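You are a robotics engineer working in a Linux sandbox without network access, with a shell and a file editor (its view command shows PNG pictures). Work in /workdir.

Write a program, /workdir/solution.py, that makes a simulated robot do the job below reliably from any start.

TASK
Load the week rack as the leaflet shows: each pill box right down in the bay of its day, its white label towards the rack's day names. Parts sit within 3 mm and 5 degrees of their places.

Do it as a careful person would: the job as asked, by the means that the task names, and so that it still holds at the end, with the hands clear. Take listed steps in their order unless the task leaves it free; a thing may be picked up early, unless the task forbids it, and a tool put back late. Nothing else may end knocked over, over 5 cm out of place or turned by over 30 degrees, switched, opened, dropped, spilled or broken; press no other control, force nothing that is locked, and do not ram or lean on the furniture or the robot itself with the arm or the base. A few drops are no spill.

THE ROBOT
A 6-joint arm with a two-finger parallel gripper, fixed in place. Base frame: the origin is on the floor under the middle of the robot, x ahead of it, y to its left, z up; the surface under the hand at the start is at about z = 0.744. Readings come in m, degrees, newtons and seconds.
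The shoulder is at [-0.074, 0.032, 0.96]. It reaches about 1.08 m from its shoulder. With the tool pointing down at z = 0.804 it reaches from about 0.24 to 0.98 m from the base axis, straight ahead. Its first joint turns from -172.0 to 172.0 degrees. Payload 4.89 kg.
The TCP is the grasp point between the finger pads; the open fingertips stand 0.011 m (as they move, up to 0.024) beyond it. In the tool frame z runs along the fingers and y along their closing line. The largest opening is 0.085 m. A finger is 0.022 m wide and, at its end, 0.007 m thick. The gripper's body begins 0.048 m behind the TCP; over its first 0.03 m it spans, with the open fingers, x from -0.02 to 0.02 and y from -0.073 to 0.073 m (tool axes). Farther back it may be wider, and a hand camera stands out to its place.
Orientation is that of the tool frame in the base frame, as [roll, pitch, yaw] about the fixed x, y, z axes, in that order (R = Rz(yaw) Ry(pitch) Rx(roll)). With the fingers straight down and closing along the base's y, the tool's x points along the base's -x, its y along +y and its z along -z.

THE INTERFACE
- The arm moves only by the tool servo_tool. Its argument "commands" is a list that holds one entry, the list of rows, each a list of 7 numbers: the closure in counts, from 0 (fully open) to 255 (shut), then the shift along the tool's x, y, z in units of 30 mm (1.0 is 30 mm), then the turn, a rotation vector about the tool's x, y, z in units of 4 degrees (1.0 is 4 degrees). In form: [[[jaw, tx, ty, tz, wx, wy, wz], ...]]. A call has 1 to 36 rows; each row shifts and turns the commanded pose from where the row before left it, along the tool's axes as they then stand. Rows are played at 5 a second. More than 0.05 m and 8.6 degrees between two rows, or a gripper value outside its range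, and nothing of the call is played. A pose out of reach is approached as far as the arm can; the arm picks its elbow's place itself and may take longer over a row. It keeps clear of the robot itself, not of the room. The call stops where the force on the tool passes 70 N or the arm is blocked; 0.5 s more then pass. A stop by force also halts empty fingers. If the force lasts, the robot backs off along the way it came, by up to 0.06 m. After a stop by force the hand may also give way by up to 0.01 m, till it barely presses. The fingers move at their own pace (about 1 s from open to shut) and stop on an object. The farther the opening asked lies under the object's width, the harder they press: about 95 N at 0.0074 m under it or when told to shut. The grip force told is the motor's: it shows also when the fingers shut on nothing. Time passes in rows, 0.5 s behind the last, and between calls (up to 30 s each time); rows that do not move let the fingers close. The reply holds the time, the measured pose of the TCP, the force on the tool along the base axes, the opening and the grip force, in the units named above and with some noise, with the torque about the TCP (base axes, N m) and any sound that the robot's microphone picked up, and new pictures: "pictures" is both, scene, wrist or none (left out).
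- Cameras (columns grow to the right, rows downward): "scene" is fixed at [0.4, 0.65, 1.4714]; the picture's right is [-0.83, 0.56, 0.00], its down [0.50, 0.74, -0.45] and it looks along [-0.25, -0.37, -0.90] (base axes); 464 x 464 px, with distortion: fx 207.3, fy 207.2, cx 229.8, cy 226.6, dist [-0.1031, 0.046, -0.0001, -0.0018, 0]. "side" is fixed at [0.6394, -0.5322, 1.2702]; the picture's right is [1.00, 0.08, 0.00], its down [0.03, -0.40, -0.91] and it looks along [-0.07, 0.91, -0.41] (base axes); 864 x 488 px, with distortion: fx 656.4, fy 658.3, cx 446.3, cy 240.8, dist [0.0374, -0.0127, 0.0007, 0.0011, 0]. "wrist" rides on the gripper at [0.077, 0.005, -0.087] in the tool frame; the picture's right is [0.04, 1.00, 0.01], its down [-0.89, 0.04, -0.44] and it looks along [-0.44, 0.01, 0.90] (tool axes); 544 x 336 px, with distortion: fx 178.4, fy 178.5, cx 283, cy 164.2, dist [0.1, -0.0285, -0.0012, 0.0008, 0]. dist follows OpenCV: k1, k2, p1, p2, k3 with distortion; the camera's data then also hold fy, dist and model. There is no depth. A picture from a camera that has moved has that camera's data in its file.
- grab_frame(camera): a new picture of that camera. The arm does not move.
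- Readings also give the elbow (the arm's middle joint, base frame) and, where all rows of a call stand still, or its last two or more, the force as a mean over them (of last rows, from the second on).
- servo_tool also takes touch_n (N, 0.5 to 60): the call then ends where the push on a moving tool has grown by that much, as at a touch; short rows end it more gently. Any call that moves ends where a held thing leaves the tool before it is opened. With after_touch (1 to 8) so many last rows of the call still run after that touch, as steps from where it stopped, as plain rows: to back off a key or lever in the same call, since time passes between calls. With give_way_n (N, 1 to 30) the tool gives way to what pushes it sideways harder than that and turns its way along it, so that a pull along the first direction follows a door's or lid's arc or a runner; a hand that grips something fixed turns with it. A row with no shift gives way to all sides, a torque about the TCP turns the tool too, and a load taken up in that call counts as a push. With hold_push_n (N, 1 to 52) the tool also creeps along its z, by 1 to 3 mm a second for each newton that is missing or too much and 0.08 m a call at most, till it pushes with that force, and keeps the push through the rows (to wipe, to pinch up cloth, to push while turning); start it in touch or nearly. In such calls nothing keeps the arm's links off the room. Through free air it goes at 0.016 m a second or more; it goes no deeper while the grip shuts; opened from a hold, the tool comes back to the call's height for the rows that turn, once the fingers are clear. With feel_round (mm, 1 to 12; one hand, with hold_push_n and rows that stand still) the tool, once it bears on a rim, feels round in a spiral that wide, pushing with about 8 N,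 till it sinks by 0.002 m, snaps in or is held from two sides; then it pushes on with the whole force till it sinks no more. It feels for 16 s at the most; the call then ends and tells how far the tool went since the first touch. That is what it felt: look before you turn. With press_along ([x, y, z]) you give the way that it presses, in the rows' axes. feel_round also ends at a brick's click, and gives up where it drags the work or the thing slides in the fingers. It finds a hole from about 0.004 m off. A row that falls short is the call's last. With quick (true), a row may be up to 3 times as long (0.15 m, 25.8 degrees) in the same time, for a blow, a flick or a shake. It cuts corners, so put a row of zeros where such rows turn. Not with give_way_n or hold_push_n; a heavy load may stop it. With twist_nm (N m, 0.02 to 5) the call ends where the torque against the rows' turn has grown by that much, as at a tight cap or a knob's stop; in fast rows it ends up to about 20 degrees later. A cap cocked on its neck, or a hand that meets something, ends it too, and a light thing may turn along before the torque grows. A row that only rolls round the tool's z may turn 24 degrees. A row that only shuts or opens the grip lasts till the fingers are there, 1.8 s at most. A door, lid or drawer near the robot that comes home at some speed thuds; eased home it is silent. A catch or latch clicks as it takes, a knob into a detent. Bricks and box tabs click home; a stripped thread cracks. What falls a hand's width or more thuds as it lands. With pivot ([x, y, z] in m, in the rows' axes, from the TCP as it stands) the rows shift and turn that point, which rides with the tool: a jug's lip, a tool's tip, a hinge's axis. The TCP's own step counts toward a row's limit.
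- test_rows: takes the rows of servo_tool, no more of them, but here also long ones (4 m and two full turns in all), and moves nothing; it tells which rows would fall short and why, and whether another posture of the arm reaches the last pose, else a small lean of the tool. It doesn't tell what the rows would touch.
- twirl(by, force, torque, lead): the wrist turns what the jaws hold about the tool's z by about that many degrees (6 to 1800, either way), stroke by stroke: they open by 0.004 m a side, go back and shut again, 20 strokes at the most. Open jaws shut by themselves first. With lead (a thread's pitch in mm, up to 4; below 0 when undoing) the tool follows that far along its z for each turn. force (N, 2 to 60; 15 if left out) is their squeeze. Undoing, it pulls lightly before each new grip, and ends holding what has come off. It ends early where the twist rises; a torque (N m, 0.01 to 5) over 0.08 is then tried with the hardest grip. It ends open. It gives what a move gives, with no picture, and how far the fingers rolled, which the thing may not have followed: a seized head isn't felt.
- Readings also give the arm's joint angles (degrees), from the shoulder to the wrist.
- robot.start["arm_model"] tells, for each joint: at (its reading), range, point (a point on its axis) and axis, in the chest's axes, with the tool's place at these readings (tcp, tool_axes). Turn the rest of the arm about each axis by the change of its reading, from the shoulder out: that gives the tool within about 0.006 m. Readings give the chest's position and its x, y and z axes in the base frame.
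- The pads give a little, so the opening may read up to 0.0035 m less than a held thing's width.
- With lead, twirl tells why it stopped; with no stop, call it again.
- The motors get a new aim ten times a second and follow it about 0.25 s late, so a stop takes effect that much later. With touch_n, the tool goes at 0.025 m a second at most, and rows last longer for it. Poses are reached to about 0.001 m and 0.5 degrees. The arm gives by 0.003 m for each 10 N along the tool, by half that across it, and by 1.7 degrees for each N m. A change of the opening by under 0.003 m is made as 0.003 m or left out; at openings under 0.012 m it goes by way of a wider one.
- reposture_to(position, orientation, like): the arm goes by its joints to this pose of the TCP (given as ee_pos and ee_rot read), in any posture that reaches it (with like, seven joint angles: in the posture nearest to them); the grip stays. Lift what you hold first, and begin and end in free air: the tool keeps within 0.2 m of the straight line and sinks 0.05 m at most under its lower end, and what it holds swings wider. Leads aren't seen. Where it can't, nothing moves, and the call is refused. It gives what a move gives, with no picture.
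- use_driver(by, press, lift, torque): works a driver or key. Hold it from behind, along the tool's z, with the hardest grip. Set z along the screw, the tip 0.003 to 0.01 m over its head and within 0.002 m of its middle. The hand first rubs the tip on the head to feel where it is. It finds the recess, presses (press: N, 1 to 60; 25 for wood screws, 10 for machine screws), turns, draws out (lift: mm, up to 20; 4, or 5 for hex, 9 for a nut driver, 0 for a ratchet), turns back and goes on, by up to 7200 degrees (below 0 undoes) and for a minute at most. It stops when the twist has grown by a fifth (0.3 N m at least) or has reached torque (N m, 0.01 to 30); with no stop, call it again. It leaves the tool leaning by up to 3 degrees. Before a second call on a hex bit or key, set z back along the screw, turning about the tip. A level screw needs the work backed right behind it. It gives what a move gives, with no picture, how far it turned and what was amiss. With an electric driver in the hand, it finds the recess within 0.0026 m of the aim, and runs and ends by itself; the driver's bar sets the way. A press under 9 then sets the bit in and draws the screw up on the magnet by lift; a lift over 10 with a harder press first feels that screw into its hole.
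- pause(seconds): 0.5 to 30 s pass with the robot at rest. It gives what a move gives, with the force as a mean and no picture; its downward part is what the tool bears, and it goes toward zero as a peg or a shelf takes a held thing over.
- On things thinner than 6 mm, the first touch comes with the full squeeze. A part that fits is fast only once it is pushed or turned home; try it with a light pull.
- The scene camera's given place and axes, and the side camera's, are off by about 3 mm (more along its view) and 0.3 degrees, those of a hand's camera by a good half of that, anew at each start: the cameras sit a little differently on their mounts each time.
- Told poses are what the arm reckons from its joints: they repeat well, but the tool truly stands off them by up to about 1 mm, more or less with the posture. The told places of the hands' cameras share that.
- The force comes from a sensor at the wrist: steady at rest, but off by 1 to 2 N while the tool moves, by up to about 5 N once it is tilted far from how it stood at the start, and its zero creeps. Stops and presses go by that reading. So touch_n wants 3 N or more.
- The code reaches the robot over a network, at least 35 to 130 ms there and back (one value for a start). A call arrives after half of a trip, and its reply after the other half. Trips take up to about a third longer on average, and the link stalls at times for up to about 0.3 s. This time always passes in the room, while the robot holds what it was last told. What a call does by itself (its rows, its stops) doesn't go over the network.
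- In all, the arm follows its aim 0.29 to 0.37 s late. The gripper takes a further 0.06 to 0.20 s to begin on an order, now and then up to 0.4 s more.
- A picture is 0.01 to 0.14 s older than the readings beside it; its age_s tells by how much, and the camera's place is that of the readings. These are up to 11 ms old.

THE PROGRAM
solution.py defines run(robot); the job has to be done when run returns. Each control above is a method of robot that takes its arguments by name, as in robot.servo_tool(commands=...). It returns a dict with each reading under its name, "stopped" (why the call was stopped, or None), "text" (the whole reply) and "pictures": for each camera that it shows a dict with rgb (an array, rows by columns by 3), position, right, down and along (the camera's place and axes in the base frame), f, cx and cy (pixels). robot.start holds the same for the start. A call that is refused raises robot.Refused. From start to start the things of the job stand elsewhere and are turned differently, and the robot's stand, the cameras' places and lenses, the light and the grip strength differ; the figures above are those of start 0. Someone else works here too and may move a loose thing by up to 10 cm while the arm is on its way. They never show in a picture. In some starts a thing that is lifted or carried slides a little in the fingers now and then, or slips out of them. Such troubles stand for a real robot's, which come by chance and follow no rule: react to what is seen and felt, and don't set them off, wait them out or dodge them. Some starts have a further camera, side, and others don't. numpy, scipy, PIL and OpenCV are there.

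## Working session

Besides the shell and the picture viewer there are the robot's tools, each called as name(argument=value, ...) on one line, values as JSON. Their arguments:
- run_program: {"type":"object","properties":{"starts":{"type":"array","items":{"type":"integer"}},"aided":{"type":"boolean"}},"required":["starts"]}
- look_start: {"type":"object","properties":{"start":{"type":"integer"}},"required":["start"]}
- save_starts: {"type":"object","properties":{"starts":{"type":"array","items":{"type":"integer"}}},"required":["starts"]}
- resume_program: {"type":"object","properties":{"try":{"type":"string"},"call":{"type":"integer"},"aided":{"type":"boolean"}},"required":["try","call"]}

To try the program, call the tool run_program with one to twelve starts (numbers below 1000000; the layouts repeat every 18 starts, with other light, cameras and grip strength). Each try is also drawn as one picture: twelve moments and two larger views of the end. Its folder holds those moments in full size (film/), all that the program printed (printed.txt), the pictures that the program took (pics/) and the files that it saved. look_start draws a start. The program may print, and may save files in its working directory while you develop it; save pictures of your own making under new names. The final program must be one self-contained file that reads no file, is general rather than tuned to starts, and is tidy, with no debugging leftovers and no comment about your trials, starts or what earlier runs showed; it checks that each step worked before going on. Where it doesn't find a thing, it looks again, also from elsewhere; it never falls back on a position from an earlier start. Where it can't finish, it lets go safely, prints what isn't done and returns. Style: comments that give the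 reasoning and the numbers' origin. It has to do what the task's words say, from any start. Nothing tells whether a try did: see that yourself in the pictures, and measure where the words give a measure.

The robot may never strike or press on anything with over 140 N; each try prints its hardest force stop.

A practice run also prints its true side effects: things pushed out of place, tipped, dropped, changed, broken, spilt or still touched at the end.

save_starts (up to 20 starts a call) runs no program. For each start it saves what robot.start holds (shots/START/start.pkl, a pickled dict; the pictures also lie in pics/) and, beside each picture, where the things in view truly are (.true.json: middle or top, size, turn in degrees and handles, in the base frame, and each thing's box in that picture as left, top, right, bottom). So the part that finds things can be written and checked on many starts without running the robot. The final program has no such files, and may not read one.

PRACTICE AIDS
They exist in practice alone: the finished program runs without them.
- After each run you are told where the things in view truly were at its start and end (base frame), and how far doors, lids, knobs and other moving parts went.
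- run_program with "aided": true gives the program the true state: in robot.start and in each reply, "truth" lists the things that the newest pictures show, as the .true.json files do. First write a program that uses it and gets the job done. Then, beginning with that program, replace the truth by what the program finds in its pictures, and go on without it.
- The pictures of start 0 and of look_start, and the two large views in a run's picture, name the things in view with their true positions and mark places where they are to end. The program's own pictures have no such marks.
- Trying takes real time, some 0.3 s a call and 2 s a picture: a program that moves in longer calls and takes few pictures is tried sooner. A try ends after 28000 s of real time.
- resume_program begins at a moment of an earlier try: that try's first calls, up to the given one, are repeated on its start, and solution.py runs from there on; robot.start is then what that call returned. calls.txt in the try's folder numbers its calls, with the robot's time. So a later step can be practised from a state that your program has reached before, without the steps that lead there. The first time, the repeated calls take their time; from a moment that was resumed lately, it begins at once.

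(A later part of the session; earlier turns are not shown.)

```bash
cd /workdir; cat src/40_job.py src/90_dev.py
```

```text
# ---------------------------------------------------------------------------------- looking

class Scene:
    """What is known of the table, the rack and the boxes, and the ways to find out."""

    def __init__(self, arm):
        self.arm = arm
        self.rack = self.table = self.palette = None
        self.mount = np.zeros(6)
        self.boxes = {}                     # day: pose, of those whose pose is known
        self.hints = {}                     # day: where to start looking for one that is not

    @property
    def box_half(self):
        return BOX_HALF * scale_of(self.rack)

    def solids(self, but=None):
        return [self.rack] + [box for day, box in self.boxes.items() if day != but]

    def forget(self, day, hint=None):
        box = self.boxes.pop(day, None)
        if hint is not None or box is not None:
            self.hints[day] = box.at if hint is None else hint

    def floor(self):
        """The height to travel above: a finger's breadth over a box in the rack or on a tray."""
        if self.table is None:
            return ROUGH_TABLE_Z + .1
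        tops = [box.at[2] + box.extent(UP) for box in [seat_of(self.rack, 0), *self.boxes.values()]]
        return max(tops) + .015

    def travel(self, target):
        self.arm.travel(target, self.floor(), self.table.leaflet if self.table else [])

    def look(self, pose=None):
        if pose is not None:
            self.travel(pose)
        view = self.arm.picture()
        view.remount(self.mount)
        if self.palette:
            view.classes = self.palette.classify(view.rgb)
        return view

    def overview(self, direction):
        """High over the table's near side, leaning so that the camera looks out over it."""
        place = self.arm.base * [1, 1, 0] + .54 * direction + UP * (ROUGH_TABLE_Z + .38)
        return self.arm.posed(place, unit(.45 * direction - UP), 0.)

    def viewpoint(self, point, side, distance, height):
        """A pose with the camera that far to one side of a point and the TCP that high over the
        table; leaning, and drawn in, as far as reach and the leaflet ask."""
        arm, out = self.arm, self.arm.outward(point)
        camera = point * [1, 1, 0] + side * distance + UP * (self.table.z + height + .085)
        level = np.column_stack([side, np.cross(side, UP), -UP])
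        for drawn_in, lean in itertools.product(np.arange(0, .6, .02), np.arange(0, .5, .08)):
            axes = turn(np.cross(out, UP) * lean) @ level
            tool = Pose(camera - drawn_in * out - axes @ [.078, 0, -.085], axes)   # its told place
            roll = np.clip(arm.roll(tool), .05 - arm.most_roll, arm.most_roll - .05)
            tool = arm.posed(tool.at, axes[:, 2], roll)
            if arm.overreach(tool) < 0 and all(solid.distance(arm.bulk(tool)).min() > .02
                                               for solid in self.table.leaflet):
                break
        return tool

    def survey(self):
        """Finds the rack, calibrates on it, maps the table and notes the boxes in sight."""
        arm = self.arm
        first = arm.outward(arm.tool.at)
        for swing in np.radians([0, -45, 45, -90, 90, -135, 135]):
            direction = turn(UP * swing) @ first
            if direction[0] < -.85:         # the first joint does not turn right round
                continue
            overview = self.look(self.overview(direction))
            guesses = rack_guesses(overview, ROUGH_TABLE_Z + 2 * RACK_HALF[2], .97)
            if guesses and guesses[0][0] > .55 and arm.outward(guesses[0][1].at) @ direction < .99:
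                overview = self.look(self.overview(arm.outward(guesses[0][1].at)))
                guesses = rack_guesses(overview, ROUGH_TABLE_Z + 2 * RACK_HALF[2], .97)
            if guesses and guesses[0][0] > .6 and self.calibrate(overview, guesses[0][1]):
                break
        else:
            raise Trouble("the rack was not found")
        overview.remount(self.mount)
        overview.classes = self.palette.classify(overview.rgb)
        self.table = Table(overview, self.rack)
        for day in range(7):
            self.spot(overview, day)

    def calibrate(self, overview, rough):
        """Views the rack from several sides. A mounting error of the camera turns with the hand
        while the rack stays put, which tells the two apart."""
        arm, out = self.arm, self.arm.outward(rough.at)

        def view_from(height, roll, lean):
            tool = arm.posed(rough.at + UP * height, unit(lean * out - UP), roll)
            return self.look(tool.moved(-out * 1.2 * max(arm.overreach(tool), 0)))

        views = [view_from(.17, 0, 0)]
        fits = [fit_rack(views, guess, (.011, .007, .004, .002))
                for _, guess in rack_guesses(views[0], rough.at[2] + rough.half[2], .97)]
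        rough, share, _ = max(fits, key=lambda fit: fit[1], default=(None, 0, None))
        if share < .5:
            return False
        views += [view_from(*way) for way in ((.1, 0, .45), (.11, -2.1, 0), (.11, 2.1, 0), (.11, 0, 0))]
        rack, share, mount = fit_rack(views, rough, (.009, .005, .003, .002), mount=np.zeros(6))
        if share < .7:
            return False
        self.rack, self.mount = rack, mount
        self.palette = read_palette(overview, views[1:], rack)
        return True

    def check_rack(self, view):
        """Fits the rack anew, as it may have been moved; tells whether it shows."""
        solids = list(self.boxes.values())
        if self.arm.held is not None:
            solids.append(self.arm.tool @ self.arm.held)
        loaded = [day for day in self.boxes if self.seated(day)]

        def fitted(guess, reaches):
            hiding = [box for box in solids if all(box is not self.boxes[day] for day in loaded)]
            hiding += [seat_of(guess, day) for day in loaded]
            rack, share, _ = fit_rack([view], guess, reaches, hiding)
            # The bays repeat, so only the names' colours show that the fit is not one bay off.
            return rack, share * (names_agree(view, rack, hiding) and abs(rack.at[2] - guess.at[2]) < .004)

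        rack, share = fitted(self.rack, (.004, .002, .0015))
        if share < .6:
            guesses = rack_guesses(view, self.rack.at[2] + self.rack.half[2], scale_of(self.rack))
            rack, share = max([fitted(guess, (.01, .006, .003, .002))
                               for guess in [self.rack] + [guess for _, guess in guesses]],
                              key=lambda fit: fit[1])
        if share < .55:
            return False
        self.rack = rack
        self.boxes.update({day: seat_of(rack, day) for day in loaded})
        return True

    def find_rack_again(self):
        out = self.arm.outward(self.rack.at)
        for side, height in ((-out, .2), (np.cross(UP, out), .2), (np.cross(out, UP), .2), (-out, .32)):
            if self.check_rack(self.look(self.viewpoint(self.rack.at, side, .04, height))):
                return
        raise Trouble("the rack is no longer to be seen")

    def seated(self, day):
        """Whether a day's box is known to sit within the task's 3 mm and 5 degrees."""
        return day in self.boxes and self.boxes[day].near(seat_of(self.rack, day), .003, 5)

    def sighting(self, view, day, near):
        """The day's colour in a view at the largest patch that could be a box near a point."""
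        for middle, mask in patches_of(view, day, self.rack):
            if np.linalg.norm(np.cross(near - view.camera.at, view.ray(middle))) < .05:
                solids = [solid for solid in self.solids(day) if solid.distance(near) < .1]
                return Sighting(view, day, self.rack, mask, solids)
        return None

    def spot(self, view, day):
        """Notes a day's box if it stands in a view; else gives places where its colour shows."""
        z, places = self.table.z + self.box_half[2] + TRAY_FLOOR / 2, []
        for middle, mask in patches_of(view, day, self.rack):
            place = view.point_at(middle, z)
            area = (view.classes[day] * mask).sum() / view.span(1., place) ** 2
            # A box shows between 7 and 40 square centimetres of its colour.
            if (.0003 < area < .006 and self.table.inside(place) > .01
                    and not any(solid.hides(view.camera.at, place) for solid in self.table.leaflet)):
                solids = [solid for solid in self.solids(day) if solid.distance(place) < .1]
                sighting = Sighting(view, day, self.rack, mask, solids)
                found = locate_box([sighting], place, self.box_half, standing=True)
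                if found.sure():
                    self.boxes[day] = found.pose
                    return []
                places.append((found.overlap, place))
        return [place for overlap, place in sorted(places, key=lambda p: -p[0]) if overlap > .25]

    def inspect(self, day, place):
        """Views something of a day's colour from several sides and fits a box in any attitude."""
        out = self.arm.outward(place)
        # The first view is from high up: until it looks like a box, its height is not known.
        ways, views, sides = [(-out, .06, .2), (turn(UP * 1.4) @ -out, .12, .2)], [], []
        while ways:
            side, distance, height = ways.pop(0)
            views.append(self.look(self.viewpoint(place, side, distance, height)))
            sightings = list(filter(None, (self.sighting(view, day, place) for view in views)))
            if not sightings:
                return False
            place = crossing([each.view.camera.at for each in sightings],
                             [each.ray for each in sightings], place)
            if ways:
                continue
            found = locate_box(sightings, place, self.box_half, standing=False)
            if found.overlap < .45:
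                return False
            # Close views follow, each from a new side and as nearly facing the top label as it can.
            facing = found.pose.axes[:, 2] - .3 * found.pose.axes[:, 1] - .1 * out
            fresh = [side for side in map(heading, np.radians(np.arange(0, 360, 20)))
                     if all(side @ used < .35 for used in sides)]
            if fresh and not (len(sides) >= 2 and found.sure()):
                sides.append(max(fresh, key=lambda side: side @ facing))
                top = max(self.floor(), found.pose.at[2] + found.pose.extent(UP) + .015)
                ways.append((sides[-1], .12, top + .025 - self.table.z))
        if found.shaped():
            self.boxes[day] = settled(found.pose)
        return found.shaped()

    def search(self, day):
        """Looks for a box where it was last, then over the whole table."""
        arm, towards = self.arm, self.arm.outward(self.rack.at)
        poses = [self.overview(turn(UP * swing) @ towards) for swing in (0, .5, -.5, 1, -1)]
        if day in self.hints:
            hint = self.hints[day]
            poses.insert(0, self.viewpoint(hint, -arm.outward(hint), .06, .22))
        poses.append(self.viewpoint(self.rack.at, towards, .12, .2))    # what the rack hides
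        tried = []
        for pose in poses:
            view = self.look(pose)
            for place in self.spot(view, day)[:3]:
                if all(np.linalg.norm(place - old) > .04 for old in tried):
                    tried.append(place)
                    if self.inspect(day, place):
                        break
            if day in self.boxes:
                return
        raise Trouble("it is nowhere to be seen")

    def refit(self, view, day):
        """Fits a known box anew in a view; tells whether it shows about where it was."""
        box = self.boxes[day]
        sighting = self.sighting(view, day, box.at)
        if sighting is None:
            return False
        found = fit_box([sighting], box, freedoms(np.diag([.004, .004, .001]), [UP * .1]))
        if upright(box) and (found.merit() < 1.6 or not found.sure()):
            middle = view.point_at(sighting.middle, box.at[2])
            found = max(found, locate_box([sighting], middle, box.half, standing=True), key=Found.merit)
        good = found.sure() if upright(box) else found.shaped()
        if good:
            self.boxes[day] = found.pose
        return good

    def measure_held(self, view, day):
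        """Fits the held box, which can slide and swing between the pads; tells whether it shows."""
        tool = self.arm.tool
        box = tool @ self.arm.held
        sighting = Sighting(view, day, self.rack, None, [])
        x, y, z = tool.axes.T
        ways = freedoms([x * .004, z * .004, y * .001], [y * .1, x * .01, z * .02])
        found = fit_box([sighting], box, ways)
        if found.merit() < 1.6 or not found.sure():
            starts = [box.moved(x * dx + z * dz, y * swing)
                      for dx, dz, swing in grid((-.007, 0, .007), (0, .008, .016), (-.3, 0, .3))]
            found = max([found] + [fit_box([sighting], start, ways) for start in starts],
                        key=Found.merit)
        if found.shaped():
            self.arm.held = tool.inverse() @ found.pose
        return found.shaped()


# ---------------------------------------------------------------------------------- planning

Grip = namedtuple("Grip", "tool width opening")
LIFT = .085                                 # lifts a box's foot clear of the other boxes
LET_GO = .009                               # the fingers open by this much to let go


class Planner:
    """Chooses how to take a box and where to put it, so that the hand is clear at both ends."""

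    def __init__(self, scene):
        self.scene, self.arm = scene, scene.arm

    def clearance(self, tool, opening, day, slack=0.):
        """The hand's least distance from all but the day's box; below zero too where the arm
        cannot take that pose and lift from it. Slack (0 to 1) gives up the reserve for that."""
        arm, scene = self.arm, self.scene
        housings = arm.wrist(tool.at, tool.axes[:, 2])[1]       # about 0.06 m in radius
        if (max(arm.overreach(tool), arm.overreach(tool.moved(UP * LIFT))) > .002 * slack
                or abs(arm.roll(tool)) > arm.most_roll - .06 * (1 - slack)
                or housings[:, 2].min() < scene.floor() + .06
                or any(solid.distance(housings).min() < .08 for solid in scene.table.leaflet)):
            return -1.
        points = tool.outer(hand_points(round(opening * 1000)))
        gaps = [(points[:, 2] - scene.table.ground(points)).min() + .001]
        gaps += [solid.distance(points).min() for solid in scene.solids(day)
                 if solid.distance(tool.at) < .25]
        gaps += [solid.distance(points).min() - .008 for solid in scene.table.leaflet]
        return min(gaps)

    def strain(self, tool):
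        """Upright tools, with the camera towards the robot, are preferred."""
        return lean_of(tool) ** 2 + .01 * self.arm.roll(tool) ** 2

    def resting_poses(self, day, near):
        """Poses for a box on the nearest roomy, bare spot in easy reach: upright, and flat."""
< truncated lines 293-299 >
... np.maximum(np.abs(radius - .62) - .12, 0))
        spot = points[cost.argmin()]
        return ([Pose(spot + UP * half[2], axes, half) for axes in STANDING],
                [Pose(spot + UP * half[0], axes @ turn([0, side * np.pi / 2, 0]), half)
                 for axes in STANDING for side in (-1, 1)])

    def placing(self, day, held, width, targets, slack=0.):
        """The easiest of the target poses for a box held like this, as (cost, target)."""
        tools = [(target @ held.inverse(), target) for target in targets]
        options = [(self.strain(tool), tool, target) for tool, target in tools if lean_of(tool) < 1.2]
        for cost, tool, target in sorted(options, key=lambda option: option[0]):
            if all(self.clearance(tool, opening, day, slack) > .0035 - .003 * slack
                   for opening in (width, width + LET_GO)):
                return cost, target
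        return None

    def grips(self, day):
        """All clear grips on a box, by any pair of its faces, each as (cost, grip)."""
        box, options = self.scene.boxes[day], []
        for axis, side in itertools.product(range(3), (-1, 1)):
            closing, width = box.axes[:, axis] * side, 2 * box.half[axis]
            if abs(closing[2]) > .65:
                continue
            up = unit(UP - closing * closing[2])
            level = np.cross(closing, up)
            spare = max(box.extent(level) - .012, 0)
            shifts = (0, -spare, spare) if spare > .005 else (0,)
            for lean, depth, shift in itertools.product(np.radians(np.arange(-60, 61, 6)),
                                                        (.016, .011, .006, .002), shifts):
                # The pads bear about 0.01 m behind the tips; that spot goes so deep under the top.
                pointing = turn(closing * lean) @ -up
                pad = box.at + up * (box.extent(up) - depth) + level * shift
                if box.distance(pad) > 0:
                    continue
                tool = Pose(pad - pointing * (fingertip(width) - .01),
                            np.column_stack([np.cross(closing, pointing), closing, pointing]))
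                if self.clearance(tool, width, day) < .003:
                    continue
                # The opening is shared out between room for the box and room for its neighbours.
                room, opening = max((min(self.clearance(tool, width + 2 * gap, day), gap * .7),
                                     width + 2 * gap) for gap in (.009, .006, .0035))
                if room > .0015:
                    cost = (self.strain(tool) + 30 * (.016 - depth) + 15 * abs(shift)
                            + 100 * max(.004 - room, 0))
                    options.append((cost, Grip(tool, width, opening)))
        return sorted(options, key=lambda option: option[0])

    def fits_bay(self, held):
        """Only a grip on the two narrow ends leaves the fingers clear of the next bays."""
        return abs(held.axes[1, 1]) > .9 and -held.axes[2, 2] > np.cos(np.radians(25))

    def choose_grip(self, day):
        """A grip that takes the box straight to its bay if there is one; else one that stands
        it up in the open; else one that lays it flat there, from where it can be stood up."""
        box, grips = self.scene.boxes[day], self.grips(day)
        seat = [seat_of(self.scene.rack, day)]
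        for targets in (seat, *self.resting_poses(day, box.at)):
            least, best = np.inf, None
            for cost, grip in grips:
                if cost > least:
                    break
                held = grip.tool.inverse() @ box
                if targets is seat:
                    if not (upright(box) and self.fits_bay(held)):
                        continue
                    # From Sunday's side the camera looks over empty bays and sees more.
                    cost += .05 * (held.axes[0, 0] < 0)
                placing = self.placing(day, held, grip.width, targets)
                if placing and cost + placing[0] < least:
                    least, best = cost + placing[0], grip
            if best:
                return best
        return None

    def choose_target(self, day):
        """Where the held box is to go, and whether that is its bay."""
        held, width = self.arm.held, self.arm.held_width
        if self.fits_bay(held) and all(map(self.scene.due, range(day))):
            placing = self.placing(day, held, width, [seat_of(self.scene.rack, day)], slack=1.)
            if placing:
                return placing[1], True
        for targets in self.resting_poses(day, (self.arm.tool @ held).at):
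            placing = self.placing(day, held, width, targets, slack=1.)
            if placing:
                return placing[1], False
        raise Trouble("no place was found to put it, the way it sits in the fingers")


# ---------------------------------------------------------------------------------- the job

class Job:
    TOUCH = 5.          # newtons: well over the moving sensor's 2 N, and harmless to the parts
    SQUEEZE = .0055     # asked under the box's width, for a grip of about 40 N
    TRIES = 10          # for each box; standing up one that has fallen takes up to three

    def __init__(self, robot):
        self.robot = robot
        self.arm = Arm(robot)
        self.scene = Scene(self.arm)
        self.planner = Planner(self.scene)

    def above(self, tool):
        """The pose over a tool pose from which the hand comes down between its own fingers'
        planes, with all that it holds over the travelling height."""
        closing = tool.axes[:, 1]
        up = UP - closing * closing[2]
        rise = self.scene.floor() + .003 - self.arm.bulk(tool)[:, 2].min()
        return tool.moved(up / up[2] * max(rise, .02))

    def pick(self, day):
        """Takes a box, after a fresh look from just over it. False if no grip is clear."""
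        arm, scene = self.arm, self.scene
        grip = self.planner.choose_grip(day)
        for _ in range(3):
            box = scene.boxes[day]
            arm.opening = WIDE_OPEN
            view = scene.look(self.above(grip.tool) if grip else
                              scene.viewpoint(box.at, -arm.outward(box.at), .06, .14))
            if not scene.refit(view, day):
                raise Trouble("it is not where it was seen")
            for other in range(7):
                if other in scene.boxes:
                    if (other != day and not scene.seated(other)
                            and scene.boxes[other].distance(box.at) < .12):
                        scene.refit(view, other)
                else:
                    scene.spot(view, other)
            grip = self.planner.choose_grip(day)
            if grip is None:
                return False
            if self.above(grip.tool).near(arm.tool, .025, 15):
                break
        arm.opening = grip.opening
        scene.travel(self.above(grip.tool))
        if not arm.play([grip.tool], step=.005, touch_n=self.TOUCH):
            if np.linalg.norm(arm.tool.at - grip.tool.at) > .004:
                raise Trouble("the fingers met something on their way down")
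        arm.set_opening(grip.width - self.SQUEEZE)
        arm.held_width = arm.reading["finger_gap"]
        if abs(arm.held_width - grip.width) > .004 or not arm.grips():
            raise Trouble(f"the fingers closed to {arm.held_width:.4f} m, not on its {grip.width:.4f} m")
        arm.held = arm.tool.inverse() @ scene.boxes.pop(day)
        arm.held.at[1] = 0                  # the fingers centre it
        arm.go([arm.aim.moved(UP * .03)], step=.01, rest=0)
        return True

    def deliver(self, day):
        """Carries the held box over its target, sees how it sits in the fingers and where the
        target is now, and puts it down."""
        arm, scene = self.arm, self.scene
        target, in_bay = self.planner.choose_target(day)
        for _ in range(5):
            view = scene.look(self.above(target @ arm.held.inverse()))
            if not scene.measure_held(view, day):
                raise Trouble("it does not show in the fingers as expected")
            if not in_bay:
                scene.table.update(view, scene.solids() + [self.grown(arm.tool @ arm.held)])
            elif not scene.check_rack(view):
                scene.find_rack_again()
            target, in_bay = self.planner.choose_target(day)
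            if self.above(target @ arm.held.inverse()).near(arm.tool, .03, 20):
                break
        scene.travel(self.above(target @ arm.held.inverse()))
        if in_bay:
            self.insert(day)
        else:
            self.lower(target)
        self.let_go(day)
        view = scene.look()
        if not scene.refit(view, day):
            raise Trouble("it does not show where it was put")

    @staticmethod
    def grown(box):
        return Pose(box.at, box.axes, box.half + .005)

    def lower(self, target):
        """Lowers the held box onto a target pose until it bears."""
        tool = target @ self.arm.held.inverse()
        if self.arm.play([tool.moved(-UP * .008)], step=.005, touch_n=self.TOUCH):
            raise Trouble("nothing bears it where it was to stand")

    def insert(self, day):
        """Lines the box up just over its bay's mouth and lowers it until it bears on the floor."""
        arm, scene = self.arm, self.scene

        def tool_at(height):
            return seat_of(scene.rack, day).moved(UP * height) @ arm.held.inverse()

        def proud():
            return arm.tool.at[2] - tool_at(0).at[2]

        for _ in range(3):
            if not arm.play([tool_at(BAY_DEPTH + .006)], step=.005, touch_n=self.TOUCH):
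                arm.go([arm.aim.moved(UP * .006)])
            view = scene.look()
            if not scene.measure_held(view, day):
                raise Trouble("it does not show in the fingers as expected")
            if not scene.check_rack(view) or not tool_at(proud()).near(arm.tool, .012, 25):
                raise Trouble("the bay is no longer under it")
            arm.play([tool_at(max(proud(), BAY_DEPTH + .004)), tool_at(-.005)],
                     step=.005, touch_n=self.TOUCH)
            if proud() > .003:
                # It bears on the rim or rubs on a wall; the bay has about 1 mm of play a side.
                arm.play([], rest=5, hold_push_n=10., feel_round=3.)
            if proud() < .003:
                return
        raise Trouble(f"it stays {proud():.4f} m proud of its seat")

    def let_go(self, day):
        arm = self.arm
        self.scene.boxes[day], arm.held = settled(arm.tool @ arm.held), None
        arm.set_opening(arm.held_width + LET_GO)
        arm.go([self.above(arm.aim)], step=.015)

    def recover(self, day):
        """After a trouble: empties the hand without dropping anything, and lifts it clear."""
        arm = self.arm
        if arm.held is None:
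            arm.set_opening(min(arm.reading["finger_gap"] + LET_GO, WIDE_OPEN))
            arm.play([self.above(arm.aim)], step=.015)
            self.scene.forget(day)

    def load(self, day):
        scene = self.scene
        for _ in range(self.TRIES):
            try:
                if self.arm.held is None:
                    if day not in scene.boxes:
                        scene.search(day)
                    if scene.seated(day):
                        return
                    if not self.pick(day):
                        raise Trouble("no grip is clear")
                self.deliver(day)
            except Trouble as trouble:
                print(f"{DAYS[day]}'s box: {trouble}")
                if isinstance(trouble, Dropped):
                    scene.forget(day, self.arm.tool.at)
                self.recover(day)

    def run(self):
        self.scene.due = lambda day: True
        self.scene.survey()
        for day in range(7):
            self.load(day)
        print([self.scene.seated(day) for day in range(7)])


def run(robot):
    Job(robot).run()


# ---- development harness (not part of the final program)
import pickle as _pk, time as _tm, traceback as _tb, builtins as _bi
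_run = run
_LOG = []
def _say(*a):
    with open('dev.txt', 'a') as f: _bi.print(f'[{len(_LOG)}]', *a, file=f)
def print(*a):
    _say('PRINT', *a); _bi.print(*a)
def _fmt(x):
    if isinstance(x, Found): return f'Found({_fmt(x.pose)} ov{x.overlap:.2f} ed{x.edges:.2f} lb{x.label:.2f})'
    if isinstance(x, Pose): return f"<{' '.join(f'{v*1000:.1f}' for v in x.at)}|{' '.join(f'{v:.1f}' for v in Rotation.from_matrix(x.axes).as_euler('xyz', True))}>"
    if isinstance(x, (tuple, list)): return '(' + ', '.join(map(_fmt, x)) + ')'
    if isinstance(x, np.ndarray): return np.array2string(x, precision=4, suppress_small=True)
    if isinstance(x, (float, np.floating)): return f'{x:.4f}'
    return str(x) if isinstance(x, (int, str, bool, np.bool_, type(None))) else type(x).__name__
def _trace(owner, name, extra=None):
    f = getattr(owner, name) if owner else globals()[name]
    def g(*a, **k):
        r = f(*a, **k)
        _say(name, *[x for x in a if isinstance(x, int)], '->', _fmt(r), _fmt(extra(*a)) if extra else ''); return r
    if owner: setattr(owner, name, g)
    else: globals()[name] = g
_FITS = []
_fit_box = fit_box
def fit_box(*a):
    r = _fit_box(*a); _FITS.append(r); return r
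def _best(*a):
    r = (len(_FITS), max(_FITS, key=Found.merit) if _FITS else None); _FITS.clear(); return r
_trace(Scene, 'refit', _best); _trace(Scene, 'spot', _best); _trace(Scene, 'inspect', lambda s, d, p: (_best()[0], s.boxes.get(d)))
_trace(Scene, 'measure_held', lambda s, *a: (_best(), s.arm.held))
_trace(None, 'fit_rack'); _trace(Planner, 'choose_grip'); _trace(Planner, 'choose_target'); _trace(Table, 'find_leaflet')
_trace(Job, 'insert', lambda s, d: seat_of(s.scene.rack, d).inverse() @ s.arm.tool @ s.arm.held)
_locate = locate_box
def locate_box(s, m, h, standing):
    r = _locate(s, m, h, standing)
    if not standing: _say('locate6', len(s), _fmt(r))
    return r
class _Rec:
    def __init__(s, r): s.r = r; s.start = r.start; s.Refused = r.Refused
    def __getattr__(s, n):
        def f(**k):
            r = getattr(s.r, n)(**k); _LOG.append((n, k, r))
            if n != 'grab_frame' and (r['stopped'] or 'sound' in r['text'] or 'feel_round' in k):
                _say('STOP', {a: b for a, b in k.items() if a != 'commands'}, (r['stopped'] or '')[:70], r['ee_pos'], r['finger_gap'], r['finger_force'], [l for l in r['text'].split('\n') if 'sound' in l])
            return r
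        return f
def run(robot):
    import warnings; warnings.filterwarnings('ignore', 'Gimbal')
    t = _tm.process_time()
    try: _run(_Rec(robot))
    except Exception:
        _say(_tb.format_exc()); raise
    finally:
        _say('cpu', round(_tm.process_time() - t))
        if not getattr(robot, 'replay', False) is True: _pk.dump((robot.start, _LOG), open('log.pkl', 'wb'))
```

```bash
cd /workdir; cat src/20_vision.py
```

```text
# ---------------------------------------------------------------------------------- pictures

CELL, MAP_CELLS = .005, 560                 # maps from above cover 1.4 m to each side of the base


def cell_of(points):
    return np.rint(np.asarray(points)[..., :2] / CELL).astype(int) + MAP_CELLS // 2


def map_points(z):
    x, y = np.meshgrid(*[(np.arange(MAP_CELLS) - MAP_CELLS // 2) * CELL] * 2)
    return np.dstack([x, y, np.full_like(x, z)])


def sample(image, pixels, smooth=cv2.INTER_LINEAR):
    """An image's values at pixel places of any shape; zero outside of it."""
    flat = pixels.reshape(-1, 2).astype(np.float32)
    folded = np.resize(flat, (len(flat) // 1024 + 1, 1024, 2))     # remap limits each side
    values = cv2.remap(image, folded, None, smooth)
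    return values.reshape(-1, *image.shape[2:])[:len(flat)].reshape(
        pixels.shape[:-1] + image.shape[2:])


def tint(rgb):
    """Hue (angle) and saturation (size) as one complex number: shade changes it little."""
    hsv = cv2.cvtColor(np.float32(rgb).reshape(-1, 1, 3), cv2.COLOR_RGB2HSV)[:, 0]
    return (hsv[:, 1] * np.exp(1j * np.radians(hsv[:, 0]))).reshape(np.shape(rgb)[:-1])


def white_of(rgb):
    """The colour cast, taken from the palest things in view (leaflet, trays, labels)."""
    pixels = rgb[rgb.max(-1) < .98]
    palest = pixels[pixels.min(-1) >= np.percentile(pixels.min(-1), 97)].mean(0)
    return palest / palest.mean()


class Palette:
    """Sorts pixels into the seven day colours, wood, table, white and dark."""

    def __init__(self, white, colours):
        self.white, self.colours = white, colours

    def classify(self, rgb):
        seen = tint(cv2.GaussianBlur(rgb, (0, 0), .6) / self.white)
        misfits = []
        for known in tint(self.colours[:TABLE] / self.white):
            # Gloss and shade change the saturation far more than the hue.
            off = (seen - known) * np.conj(known) / abs(known)
            misfits.append((off.real / (.22 * abs(known))) ** 2 + (off.imag / .055) ** 2)
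        misfits.append(np.abs(seen - tint(self.colours[TABLE] / self.white)) ** 2 / .06 ** 2)
        misfits.append(np.abs(seen) ** 2 / .06 ** 2)
        misfits = np.array(misfits)
        shares = np.exp((misfits.min(0) - misfits) / 2)
        lit = np.clip((rgb.max(-1) + np.ptp(rgb, axis=-1) - .16) / .06, 0, 1)
        return np.float32([*(shares / shares.sum(0) * lit), 1 - lit])


class View:
    """A picture with its camera; hand holds the solids of the gripper, which hide things."""

    def __init__(self, picture, hand=()):
        self.rgb = np.float32(picture["rgb"]) / 255
        axes = np.column_stack([picture["right"], picture["down"], picture["along"]])
        self.camera = self.told = Pose(picture["position"], Rotation.from_matrix(axes).as_matrix())
        self.focal = np.array([picture["f"], picture.get("fy", picture["f"])])
        self.middle = np.array([picture["cx"], picture["cy"]]) - .5   # told from a pixel's corner
        self.lens = np.array(picture.get("dist", np.zeros(5)), float)
        self.hand, self.classes = list(hand), None

    def remount(self, error):
        """Corrects the told camera by a shift and a turn in its own axes."""
        self.camera = self.told @ Pose(error[:3], turn(error[3:]))

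    def distort(self, x, y):
        k1, k2, p1, p2, k3 = self.lens
        r2 = x * x + y * y
        gain = 1 + r2 * (k1 + r2 * (k2 + r2 * k3))
        return np.stack([x * gain + 2 * p1 * x * y + p2 * (r2 + 2 * x * x),
                         y * gain + 2 * p2 * x * y + p1 * (r2 + 2 * y * y)], -1)

    def project(self, points):
        local = self.camera.inner(points)
        depth = np.maximum(local[..., 2], 1e-3)
        x, y = local[..., 0] / depth, local[..., 1] / depth
        # Beyond the picture's corners the lens polynomial folds back into the picture.
        far = np.hypot(x, y) > 1.05 * np.linalg.norm(self.middle / self.focal)
        return np.where(far[..., None], -99., self.distort(x, y) * self.focal + self.middle)

    def ray(self, pixel):
        flat = wanted = (pixel - self.middle) / self.focal
        for _ in range(12):
            flat = flat + .8 * (wanted - self.distort(*flat))
        return unit(self.camera.axes @ [*flat, 1.])

    def point_at(self, pixel, z):
        ray = self.ray(pixel)
        return self.camera.at + ray * (z - self.camera.at[2]) / min(ray[2], -1e-3)

    def density(self, point):
        """Pixels for each unit of solid angle towards a point; it grows near a wide view's rim."""
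        sight = point - self.camera.at
        across = np.linalg.svd(sight[None])[2][1:] * np.linalg.norm(sight) * 1e-4
        density = abs(np.linalg.det(self.project(point + across) - self.project(point))) * 1e8
        return np.clip(density, self.focal.prod(), 30 * self.focal.prod())

    def span(self, length, point):
        """About how many pixels a length covers at a point."""
        return length * np.sqrt(self.density(point)) / np.linalg.norm(point - self.camera.at)

    def frames(self, pixels, margin=2):
        height, width = self.rgb.shape[:2]
        return ((pixels > margin) & (pixels < np.array([width, height]) - 1 - margin)).all(-1)

    def shows(self, points, solids=()):
        shown = self.frames(self.project(points))
        for solid in [*self.hand, *solids]:
            shown &= ~solid.hides(self.camera.at, points)
        return shown

    def from_above(self, image, z):
        return sample(image, self.project(map_points(z)))


class Edges:
    """Where a model's edges show in a view, each sought across its own direction.

    strength(pixels, change) rates the places along each search line; change is the colour step
    there, going outward. The best place is then centred on its step, to a part of a pixel."""

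    STEP = .25

    def __init__(self, view, points, along, outward, reach, strength):
        start = view.project(points)
        self.reach = reach = max(1.5, round(view.span(reach, points.mean(0)) * 2) / 2)
        tangent = view.project(points + along * 1e-4) - start
        normal = unit(tangent[:, ::-1] * [1, -1])
        normal *= np.sign(((view.project(points + outward * 1e-4) - start) * normal).sum(1))[:, None]
        offsets = np.arange(-reach - 1.5, reach + 1.51, self.STEP)
        pixels = start[:, None] + offsets[:, None] * normal[:, None]
        change = (sample(view.rgb, pixels + normal[:, None] * .5, cv2.INTER_CUBIC)
                  - sample(view.rgb, pixels - normal[:, None] * .5, cv2.INTER_CUBIC))
        rating = strength(pixels, normal[:, None], change)
        rating = rating * (np.abs(offsets) <= reach) * np.exp(-.5 * (offsets / reach) ** 2)
        best, each = rating.argmax(1), np.arange(len(points))
        step = np.einsum("nsc,nc->ns", change, unit(change[each, best]))
        place = offsets[best]
        for _ in range(3):
            window = step * (np.abs(offsets - place[:, None]) <= 1.25)
            peak = np.maximum(window - .6 * window.max(1, keepdims=True), 0)
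            place = peak @ offsets / (peak.sum(1) + 1e-9)
        self.view, self.normal = view, normal
        self.pixels = start + place[:, None] * normal
        self.found = (rating[each, best] > .012) & view.frames(self.pixels)   # over the grain

    def misfit(self, points):
        """Pixels between each edge and its model point; edges not found are far outliers."""
        across = ((self.view.project(points) - self.pixels) * self.normal).sum(1)
        return np.where(self.found, across, 99.)


def best_matches(pattern, yaws, count):
    """Slides and turns a pattern of (x, y, map) over maps from above; gives the separate places
    where the mean of the maps' values is highest, as (value, pose)."""
    best = np.full((MAP_CELLS, MAP_CELLS), -np.inf)
    best_yaw = np.zeros_like(best)
    for yaw in yaws:
        total, axes = 0, turn(UP * yaw)
        for x, y, values in pattern:
            column, row = np.rint(axes[:2, :2] @ [x, y] / CELL).astype(int)
            total = total + np.roll(values, (-row, -column), (0, 1))
        best_yaw[total > best] = yaw
        best = np.maximum(best, total)
    places, matches = map_points(0.), []
    for _ in range(count):
        cell = np.unravel_index(best.argmax(), best.shape)
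        matches.append((best[cell] / len(pattern), Pose(places[cell], turn(UP * best_yaw[cell]))))
        best[np.linalg.norm(places - places[cell], axis=-1) < .02] = -np.inf
    return matches


# ---------------------------------------------------------------------------------- the rack

def scale_of(rack):
    return rack.half[0] / RACK_HALF[0]


def on_rack(rack, flat):
    """Base-frame points of (x, y) places on the rack's top, given at the design's size."""
    flat = np.asarray(flat, float)
    height = np.full(flat.shape[:-1] + (1,), RACK_HALF[2])
    return rack.outer(np.concatenate([flat, height], -1) * scale_of(rack))


def seat_of(rack, day):
    """The pose of a day's box when it is right down in its bay."""
    scale = scale_of(rack)
    mouth = on_rack(rack, [(day - 3) * BAY_PITCH, BAY_Y])
    return Pose(mouth + UP * (BOX_HALF[2] - BAY_DEPTH) * scale, rack.axes, BOX_HALF * scale)


def name_patch(rack, day, part=.8, count=7):
    spread = np.linspace(-part, part, count)
    return on_rack(rack, grid(spread, spread) * NAME_HALF + [(day - 3) * BAY_PITCH, NAME_Y])


def rack_outline():
    """Points round every bay and name: place, outward direction, and day (-1 for a bay)."""
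    rows = []
    for day in range(7):
        for y, half, kind in ((BAY_Y, BAY_HALF, -1), (NAME_Y, NAME_HALF, day)):
            for out in np.array([[1, 0], [-1, 0], [0, 1], [0, -1]]):
                for part in (-.65, -.22, .22, .65):
                    place = (out + out[::-1] * part) * half + [(day - 3) * BAY_PITCH, y]
                    rows.append([*place, *out, 0, kind])
    rows = np.array(rows)
    return rows[:, :2], rows[:, 2:5], rows[:, 5].astype(int)


def rack_guesses(view, top_z, scale):
    """Rough poses of the rack, from rows of patches in the rainbow's order; the best first."""
    seen = tint(view.rgb / white_of(view.rgb))
    pixels, pattern = view.project(map_points(top_z)), []
    for day, known in enumerate(tint(RAINBOW)):
        alike = (np.exp(-(np.angle(seen * np.conj(known)) / .45) ** 2)
                 * np.clip(np.abs(seen) / abs(known) * 2.5 - .5, 0, 1))
        pattern.append(((day - 3) * BAY_PITCH * scale, NAME_Y * scale,
                        cv2.blur(sample(np.float32(alike), pixels), (3, 3))))
    half = RACK_HALF * scale
    return [(value, Pose(pose.at + UP * (top_z - half[2]), pose.axes, half))
            for value, pose in best_matches(pattern, np.radians(np.arange(0, 360, 3)), 5)
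            if value > .45]


def fit_rack(views, rack, reaches, solids=(), mount=None):
    """Fits the rack to the edges of its bays and names, sought ever nearer (reaches).

    With mount, the camera's mounting error and the rack's size are fitted too. Gives the rack,
    the share of its visible edges that agree, and the mounting error."""
    places, outward, days = rack_outline()
    # The spreads of the mount are the told ones: about 2 mm and 0.2 degrees.
    spread = np.array([.01, .01, .01, .1] + ([] if mount is None else
                                            [.04, .002, .002, .003, .004, .004, .004]))
    x = np.zeros(4) if mount is None else np.r_[np.zeros(5), mount]
    # Going outward a bay turns from dark to light, and a name from its colour to wood.
    wood = np.array([.7, .58, .4])
    chroma = wood - RAINBOW[days] - (wood - RAINBOW[days]).mean(1, keepdims=True)
    expected = unit(np.where(days[:, None] < 0, wood, chroma))

    def posed(x):
        moved = rack.moved(x[:3], UP * x[3])
        if mount is not None:
            moved.half = rack.half * (1 + x[4])
            for view in views:
                view.remount(x[5:])
        return moved

    def misfit(x):
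        points = on_rack(posed(x), places)
        return np.concatenate([edges.misfit(points)[shown] for edges, shown in found])

    for reach in reaches:
        now = posed(x)
        points, out = on_rack(now, places), outward @ now.axes.T
        found = [(Edges(view, points, np.cross(UP, out), out, reach,
                        lambda _, __, change: np.einsum("nsc,nc->ns", change, expected)),
                  view.shows(points, solids)) for view in views]
        if sum(shown.sum() for _, shown in found) < 12:
            return rack, 0., mount
        x = robust_fit(misfit, spread, x, found[-1][0].reach / 5)
    return posed(x), np.mean(np.abs(misfit(x)) < .7), x[5:]


def names_agree(view, rack, solids):
    """Whether the rack's names that are in sight show their days' colours."""
    patches = np.array([name_patch(rack, day) for day in range(7)])
    shown = view.shows(patches, solids)
    seen = np.array([sample(view.classes[day], view.project(patches[day])) for day in range(7)])
    return shown.sum() > 30 and seen[shown].mean() > .4     # lettering takes up to a third


def read_palette(overview, views, rack):
    """The colours under this light: the days' and the wood's from the rack, the table's from
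    round it."""
    def gather(points, solids=()):
        return np.concatenate([sample(view.rgb, view.project(points))[view.shows(points, solids)]
                               for view in views])

    colours = []
    for day in range(7):
        patch = gather(name_patch(rack, day))
        vivid = np.ptp(patch, axis=1)       # the lettering is the less vivid half
        colours.append(np.median(patch[vivid >= np.median(vivid)], 0))
    along = np.linspace(-.1, .1, 21)
    back_wall = (RACK_HALF[1] + BAY_Y + BAY_HALF[1]) / 2
    colours.append(np.median(gather(on_rack(rack, grid(along, [back_wall]))), 0))
    round_it = rack.outer(grid(along * 1.5, [-.13, -.1, .1, .13], [-rack.half[2]]))
    colours.append(np.median(gather(round_it, [rack]), 0))
    return Palette(white_of(overview.rgb), np.float32(colours))


# ---------------------------------------------------------------------------------- the boxes

def on_label(points, margin=0.):
    """Whether points of a box's skin (design size) lie on one of its two white labels."""
    _, y, z = np.moveaxis(points, -1, 0)
    top = (z > BOX_HALF[2] - 1e-6) & (y < TOP_LABEL[1] + margin)
    end = (y < 1e-6 - BOX_HALF[1]) & (z > END_LABEL[0] - margin) & (z < END_LABEL[1] + margin)
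    return top | end


def box_skin():
    """Tiles of about 6 mm over a box: middles, normals, areas and whether they are label."""
    counts, rows = np.array([4, 7, 8]), []
    for axis, side in itertools.product(range(3), (-1, 1)):
        ranges = [[side] if a == axis else (np.arange(n) * 2 + 1) / n - 1
                  for a, n in enumerate(counts)]
        area = np.prod(np.delete(2 * BOX_HALF / counts, axis))
        rows += [[*point, *np.eye(3)[axis] * side, area] for point in grid(*ranges) * BOX_HALF]
    rows = np.array(rows)
    return rows[:, :3], rows[:, 3:6], rows[:, 6], on_label(rows[:, :3])


def box_ridges():
    """Points along a box's twelve edges, with the normals of the two faces that meet there."""
    rows, axes = [], np.eye(3)
    for (a, b), sa, sb in itertools.product(((0, 1), (0, 2), (1, 2)), (-1, 1), (-1, 1)):
        c = 3 - a - b
        for along in np.linspace(-1, 1, round(BOX_HALF[c] / .002)) * (BOX_HALF[c] - .004):
            rows.append([(axes[a] * sa + axes[b] * sb) * BOX_HALF + axes[c] * along,
                         axes[a] * sa, axes[b] * sb])
    return np.array(rows).swapaxes(0, 1)


def label_rim():
    """Points round the top label, with their outward directions."""
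    middle = np.array([0, np.mean(TOP_LABEL), BOX_HALF[2]])
    half = np.array([LABEL_HALF_WIDTH, np.ptp(TOP_LABEL) / 2, 0])
    return np.array([[middle + (out + np.cross(UP, out) * part) * half, out]
                     for out in map(heading, np.arange(4) * np.pi / 2)
                     for part in np.linspace(-.7, .7, 5)]).swapaxes(0, 1)


SKIN, RIDGES, LABEL_RIM = box_skin(), box_ridges(), label_rim()


def colour_of(view, day, rack):
    """How much each pixel has a day's colour, and where that day's name on the rack shows."""
    name = np.zeros(view.rgb.shape[:2], np.uint8)
    corners = view.project(name_patch(rack, day, 1.2, 2))
    if (corners > -99).all():
        cv2.fillConvexPoly(name, cv2.convexHull(np.int32(np.rint(corners))), 1)
    return view.classes[day] * (1 - name), name


def patches_of(view, day, rack):
    """The patches of a day's colour, largest first: each as its middle (pixels) and its mask."""
    mask = np.uint8(colour_of(view, day, rack)[0] > .5)
    mask = cv2.morphologyEx(mask, cv2.MORPH_OPEN, np.ones((3, 3)))     # drops others' blurred rims
    count, numbers, stats, middles = cv2.connectedComponentsWithStats(mask)
    left, patches = sorted(range(1, count), key=lambda n: -stats[n, cv2.CC_STAT_AREA])[:40], []
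    places = {n: view.point_at(middles[n], rack.at[2] + rack.half[2]) for n in left}
    while left:
        # The labels can cut a box's colour in pieces, so pieces within its size go together.
        ray = view.ray(middles[left[0]])
        pieces = [n for n in left
                  if np.linalg.norm(np.cross(places[n] - places[left[0]], ray)) < .075]
        left = [n for n in left if n not in pieces]
        mask = cv2.dilate(np.uint8(np.isin(numbers, pieces)), np.ones((3, 3)))
        patches.append((np.argwhere(mask).mean(0)[::-1], mask))
    return patches


class Sighting:
    """One patch of a day's colour in one view, against which poses of the box are rated."""

    def __init__(self, view, day, rack, mask, solids):
        self.view, self.day, self.solids = view, day, solids
        colour, name = colour_of(view, day, rack)
        self.area = 0.
        if mask is not None:
            self.area, self.middle = (colour * mask).sum(), np.argwhere(mask).mean(0)[::-1]
            self.ray = view.ray(self.middle)
        # Another box or the hand may be in front, so they speak less against a pose.
        others = view.classes[:WOOD].sum(0) - view.classes[day] + view.classes[DARK]
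        self.maps = np.float32(np.dstack([colour, view.classes[WHITE],
                                          np.maximum(.6 * others, name)]))

    def agreement(self, places, axes, scale):
        """Overlap over union of what is seen and what each of many poses would show."""
        tiles, normals, areas, label = SKIN
        view = self.view
        points = places[:, None] + (tiles * scale) @ axes.swapaxes(1, 2)
        to_eye = view.camera.at - points
        facing = np.maximum((unit(to_eye) * (normals @ axes.swapaxes(1, 2))).sum(-1), 0)
        weight = (areas * scale ** 2 * facing / (to_eye ** 2).sum(-1)
                  * view.density(places.mean(0)))
        for solid in self.solids:
            weight *= ~solid.hides(view.camera.at, points)
        colour, white, excused = np.moveaxis(sample(self.maps, view.project(points)), -1, 0)
        match = np.where(label, white, colour)
        # A face seen at a grazing angle mirrors its surroundings instead of showing its colour.
        against = (1 - match) * (1 - excused) * np.clip(facing / .45, 0, 1)
        overlap = (weight * match).sum(1)
        left_over = np.maximum(self.area - (weight * colour)[:, ~label].sum(1), 0)
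        return overlap / (overlap + (weight * against).sum(1) + left_over + 1)

    def edges(self, box, reach):
        """Points of the box's outline and round its top label (box axes), and where they show."""
        view, scale = self.view, box.half[0] / BOX_HALF[0]
        points, first, second = RIDGES
        eye = box.inner(view.camera.at) / scale
        to_eye = eye - points
        along = np.cross(first, second)
        out = unit(np.cross(along, to_eye))
        out *= np.sign((out * (first + second)).sum(1))[:, None]
        # Beside a label that shows, the rim of colour is too thin to give an outline.
        first_shows, second_shows = (first * to_eye).sum(1) > 0, (second * to_eye).sum(1) > 0
        inward = points - np.where(first_shows[:, None], second, first) * .003
        outline = (first_shows != second_shows) & ~on_label(inward, .002)
        points = points + BOX_ROUNDING * (out - first - second)
        points, along, out = points[outline], along[outline], out[outline]
        if unit(eye - UP * BOX_HALF)[2] > .3:
            points, out = np.vstack([points, LABEL_RIM[0]]), np.vstack([out, LABEL_RIM[1]])
            along = np.vstack([along, np.cross(UP, LABEL_RIM[1])])
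        points = points * scale
        round_label = np.arange(len(points))[:, None] >= outline.sum()

        def strength(pixels, normal, change):
            inside, outside = (sample(view.classes[self.day], pixels + side * 2 * normal)
                               for side in (-1, 1))
            leaves_colour = np.linalg.norm(change, axis=-1) * np.maximum(inside - outside, 0)
            leaves_white = (change @ unit(RAINBOW[self.day] - RAINBOW[self.day].mean())
                            * sample(view.classes[WHITE], pixels - 2 * normal))
            return np.where(round_label, leaves_white, leaves_colour)

        edges = Edges(view, box.outer(points), along @ box.axes.T, out @ box.axes.T, reach, strength)
        edges.shown = view.shows(box.outer(points + out * .0015), self.solids)
        edges.round_label = round_label[:, 0]
        return points, edges


def agreement(sightings, places, axes, scale):
    return np.mean([each.agreement(places, axes, scale) for each in sightings], 0)


class Found(namedtuple("Found", "pose overlap edges label")):
    """A box's pose, its overlap with the pictures, and the shares of its edges and of its top
    label's rim that show where they should. Right poses rate about 0.9 on each, wrong ones
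    under 0.5 on the edges."""

    def merit(self):
        return self.overlap + self.edges

    def shaped(self):
        return self.overlap > .5 and self.edges > .55 and self.merit() > 1.25

    def sure(self):
        return self.shaped() and self.label > .3


def climb(sightings, box, freedoms):
    """Improves a pose's agreement by ever smaller trial steps. Each row of freedoms is a first
    step's size: a shift and a turn."""
    random = np.random.default_rng(0)
    for size in (1, .7, .5, .3, .2):
        steps = random.normal(size=(20 * len(freedoms), len(freedoms))) @ freedoms * size
        steps[0] = 0
        values = agreement(sightings, box.at + steps[:, :3], turn(steps[:, 3:]) @ box.axes,
                           box.half[0] / BOX_HALF[0])
        box = box.moved(*np.split(steps[values.argmax()], 2))
    return box


def fit_box(sightings, box, freedoms):
    """Fits a nearly right pose to the box's edges."""
    def posed(x):
        return box.moved(*np.split(x @ freedoms, 2))

    def misfit(x):
        now = posed(x)
        return np.concatenate([edges.misfit(now.outer(points))[edges.shown]
                               for points, edges in found])

    x = np.zeros(len(freedoms))
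    for reach in (.005, .0025, .0015):
        found = [each.edges(posed(x), reach) for each in sightings]
        if sum(edges.shown.sum() for _, edges in found) < 8:
            return Found(box, 0., 0., 0.)
        x = robust_fit(misfit, np.ones(len(x)), x, found[0][1].reach / 4)
    pose = posed(x)
    overlap = agreement(sightings, pose.at[None], pose.axes[None], pose.half[0] / BOX_HALF[0])[0]
    agree = np.abs(misfit(x)) < .8
    rim = np.concatenate([edges.round_label[edges.shown] for _, edges in found])
    return Found(pose, overlap, agree.mean(), agree[rim].sum() / max(rim.sum(), 10))


def freedoms(shifts=(), turns=()):
    return np.array([[*v, 0, 0, 0] for v in shifts] + [[0, 0, 0, *v] for v in turns], float)


STANDING = turn(np.outer(np.radians(np.arange(0, 360, 15)), UP))
ANY_WAY_UP = Rotation.random(2500, random_state=0).as_matrix()         # about 15 degrees apart


def locate_box(sightings, middle, half, standing):
    """The pose that best explains the sightings of a box whose middle is roughly known."""
    if standing:
        shifts, attitudes, tries = grid(*[np.linspace(-.014, .014, 5)] * 2, [0]), STANDING, 4
        ways = freedoms(np.diag([.004, .004, .002]), [UP * .15])
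    else:
        shifts, attitudes, tries = np.zeros((1, 3)), ANY_WAY_UP, 10
        ways = freedoms(np.eye(3) * .004, np.eye(3) * .15)
    places = np.repeat(middle + shifts, len(attitudes), 0)
    axes = np.tile(attitudes, (len(shifts), 1, 1))
    values = agreement(sightings, places, axes, half[0] / BOX_HALF[0])
    results = []
    for _ in range(tries):
        best = values.argmax()
        values[np.einsum("nij,ij->n", axes, axes[best]) > 2.3] = -1    # within 50 degrees of it
        box = climb(sightings, Pose(places[best], axes[best], half), ways)
        results += [fit_box(sightings, box.moved(0, UP * yaw), ways) for yaw in (0, -.15, .15)]
    return max(results, key=Found.merit)


def crossing(eyes, rays, rough):
    """The point nearest to all rays, drawn slightly to a rough place."""
    across = [np.eye(3) - np.outer(ray, ray) for ray in rays]
    return np.linalg.solve(sum(across) + .01 * np.eye(3),
                           sum(a @ eye for a, eye in zip(across, eyes)) + .01 * rough)


def settled(box):
    """A box seen within 4 degrees of resting on a face is taken to rest on it."""
    axis = box.axes[:, np.abs(box.axes[2]).argmax()]
    spin = np.cross(axis * np.sign(axis[2]), UP)
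    return box.moved(0, spin) if np.linalg.norm(spin) < np.radians(4) else box


def upright(box):
    return box.axes[2, 2] > np.cos(np.radians(4))


# ---------------------------------------------------------------------------------- the table

class Table:
    """The table as a map: its extent, where it is bare, and the leaflet that stands on it."""

    def __init__(self, view, rack):
        self.z = rack.at[2] - rack.half[2]
        self.points = map_points(self.z)
        cloth = np.uint8(view.from_above(view.classes[TABLE], self.z) > .5)
        _, numbers = cv2.connectedComponents(cv2.morphologyEx(cloth, cv2.MORPH_OPEN, np.ones((5, 5))))
        round_rack = numbers[(rack.distance(self.points) < .15) & (numbers > 0)]
        if not len(round_rack):
            raise Trouble("no table shows round the rack")
        self.bare = numbers == np.bincount(round_rack).argmax()
        self.outline = cv2.convexHull(np.float32(self.points[self.bare][:, :2]))
        self.extent = cv2.fillConvexPoly(np.zeros_like(cloth), np.int32(cell_of(self.outline)), 1) > 0
        self.leaflet = self.find_leaflet(view, rack)

    def find_leaflet(self, view, rack):
        """The leaflet as a solid, if one shows. Its foot is the one straight border between
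        table and white that is much longer than a tray."""
        light = view.rgb.min(-1)
        light = light > np.median(light[view.classes[TABLE] > .5])
        sheet = view.from_above(view.classes[WHITE] * light, self.z) * self.extent
        pattern = [(x, y, sheet if y > 0 else np.float32(self.bare))
                   for x in np.linspace(-.2, .2, 9) for y in (-.02, -.007, .007, .04)]
        away = rack.at - view.camera.at
        yaws = np.arctan2(away[1], away[0]) - np.pi / 2 + np.radians(np.arange(-60, 61, 2))
        value, foot = best_matches(pattern, yaws, 1)[0]
        if value < .7:
            return []
        # The sheet is about A3, on its side, and leans back by more than these 20 degrees.
        leaning = Pose(UP * self.z, turn([-np.radians(20), 0, 0]))
        return [foot @ leaning @ block((-.24, 0, 0), (.24, .15, .32))]

    def update(self, view, solids):
        near = self.extent & (np.linalg.norm(self.points - view.camera.at, axis=-1)
                              < 2 * (view.camera.at[2] - self.z))
        points = self.points[near]
        self.bare[near] = np.where(view.shows(points, solids),
                                   sample(view.classes[TABLE], view.project(points)) > .5,
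                                   self.bare[near])

    def inside(self, point):
        """How far a point lies within the table's edge."""
        return cv2.pointPolygonTest(self.outline, (float(point[0]), float(point[1])), True)

    def ground(self, points):
        """The height to stay above: where the table is not bare there may be a tray's rim."""
        column, row = np.clip(cell_of(points), 0, MAP_CELLS - 1).T
        return self.z + np.where(self.bare[row, column], 0, TRAY_RIM)

    def room(self):
        """For each cell, the distance to the nearest one that is not bare."""
        return cv2.distanceTransform(cv2.medianBlur(np.uint8(self.bare), 3), cv2.DIST_L2, 5) * CELL
```

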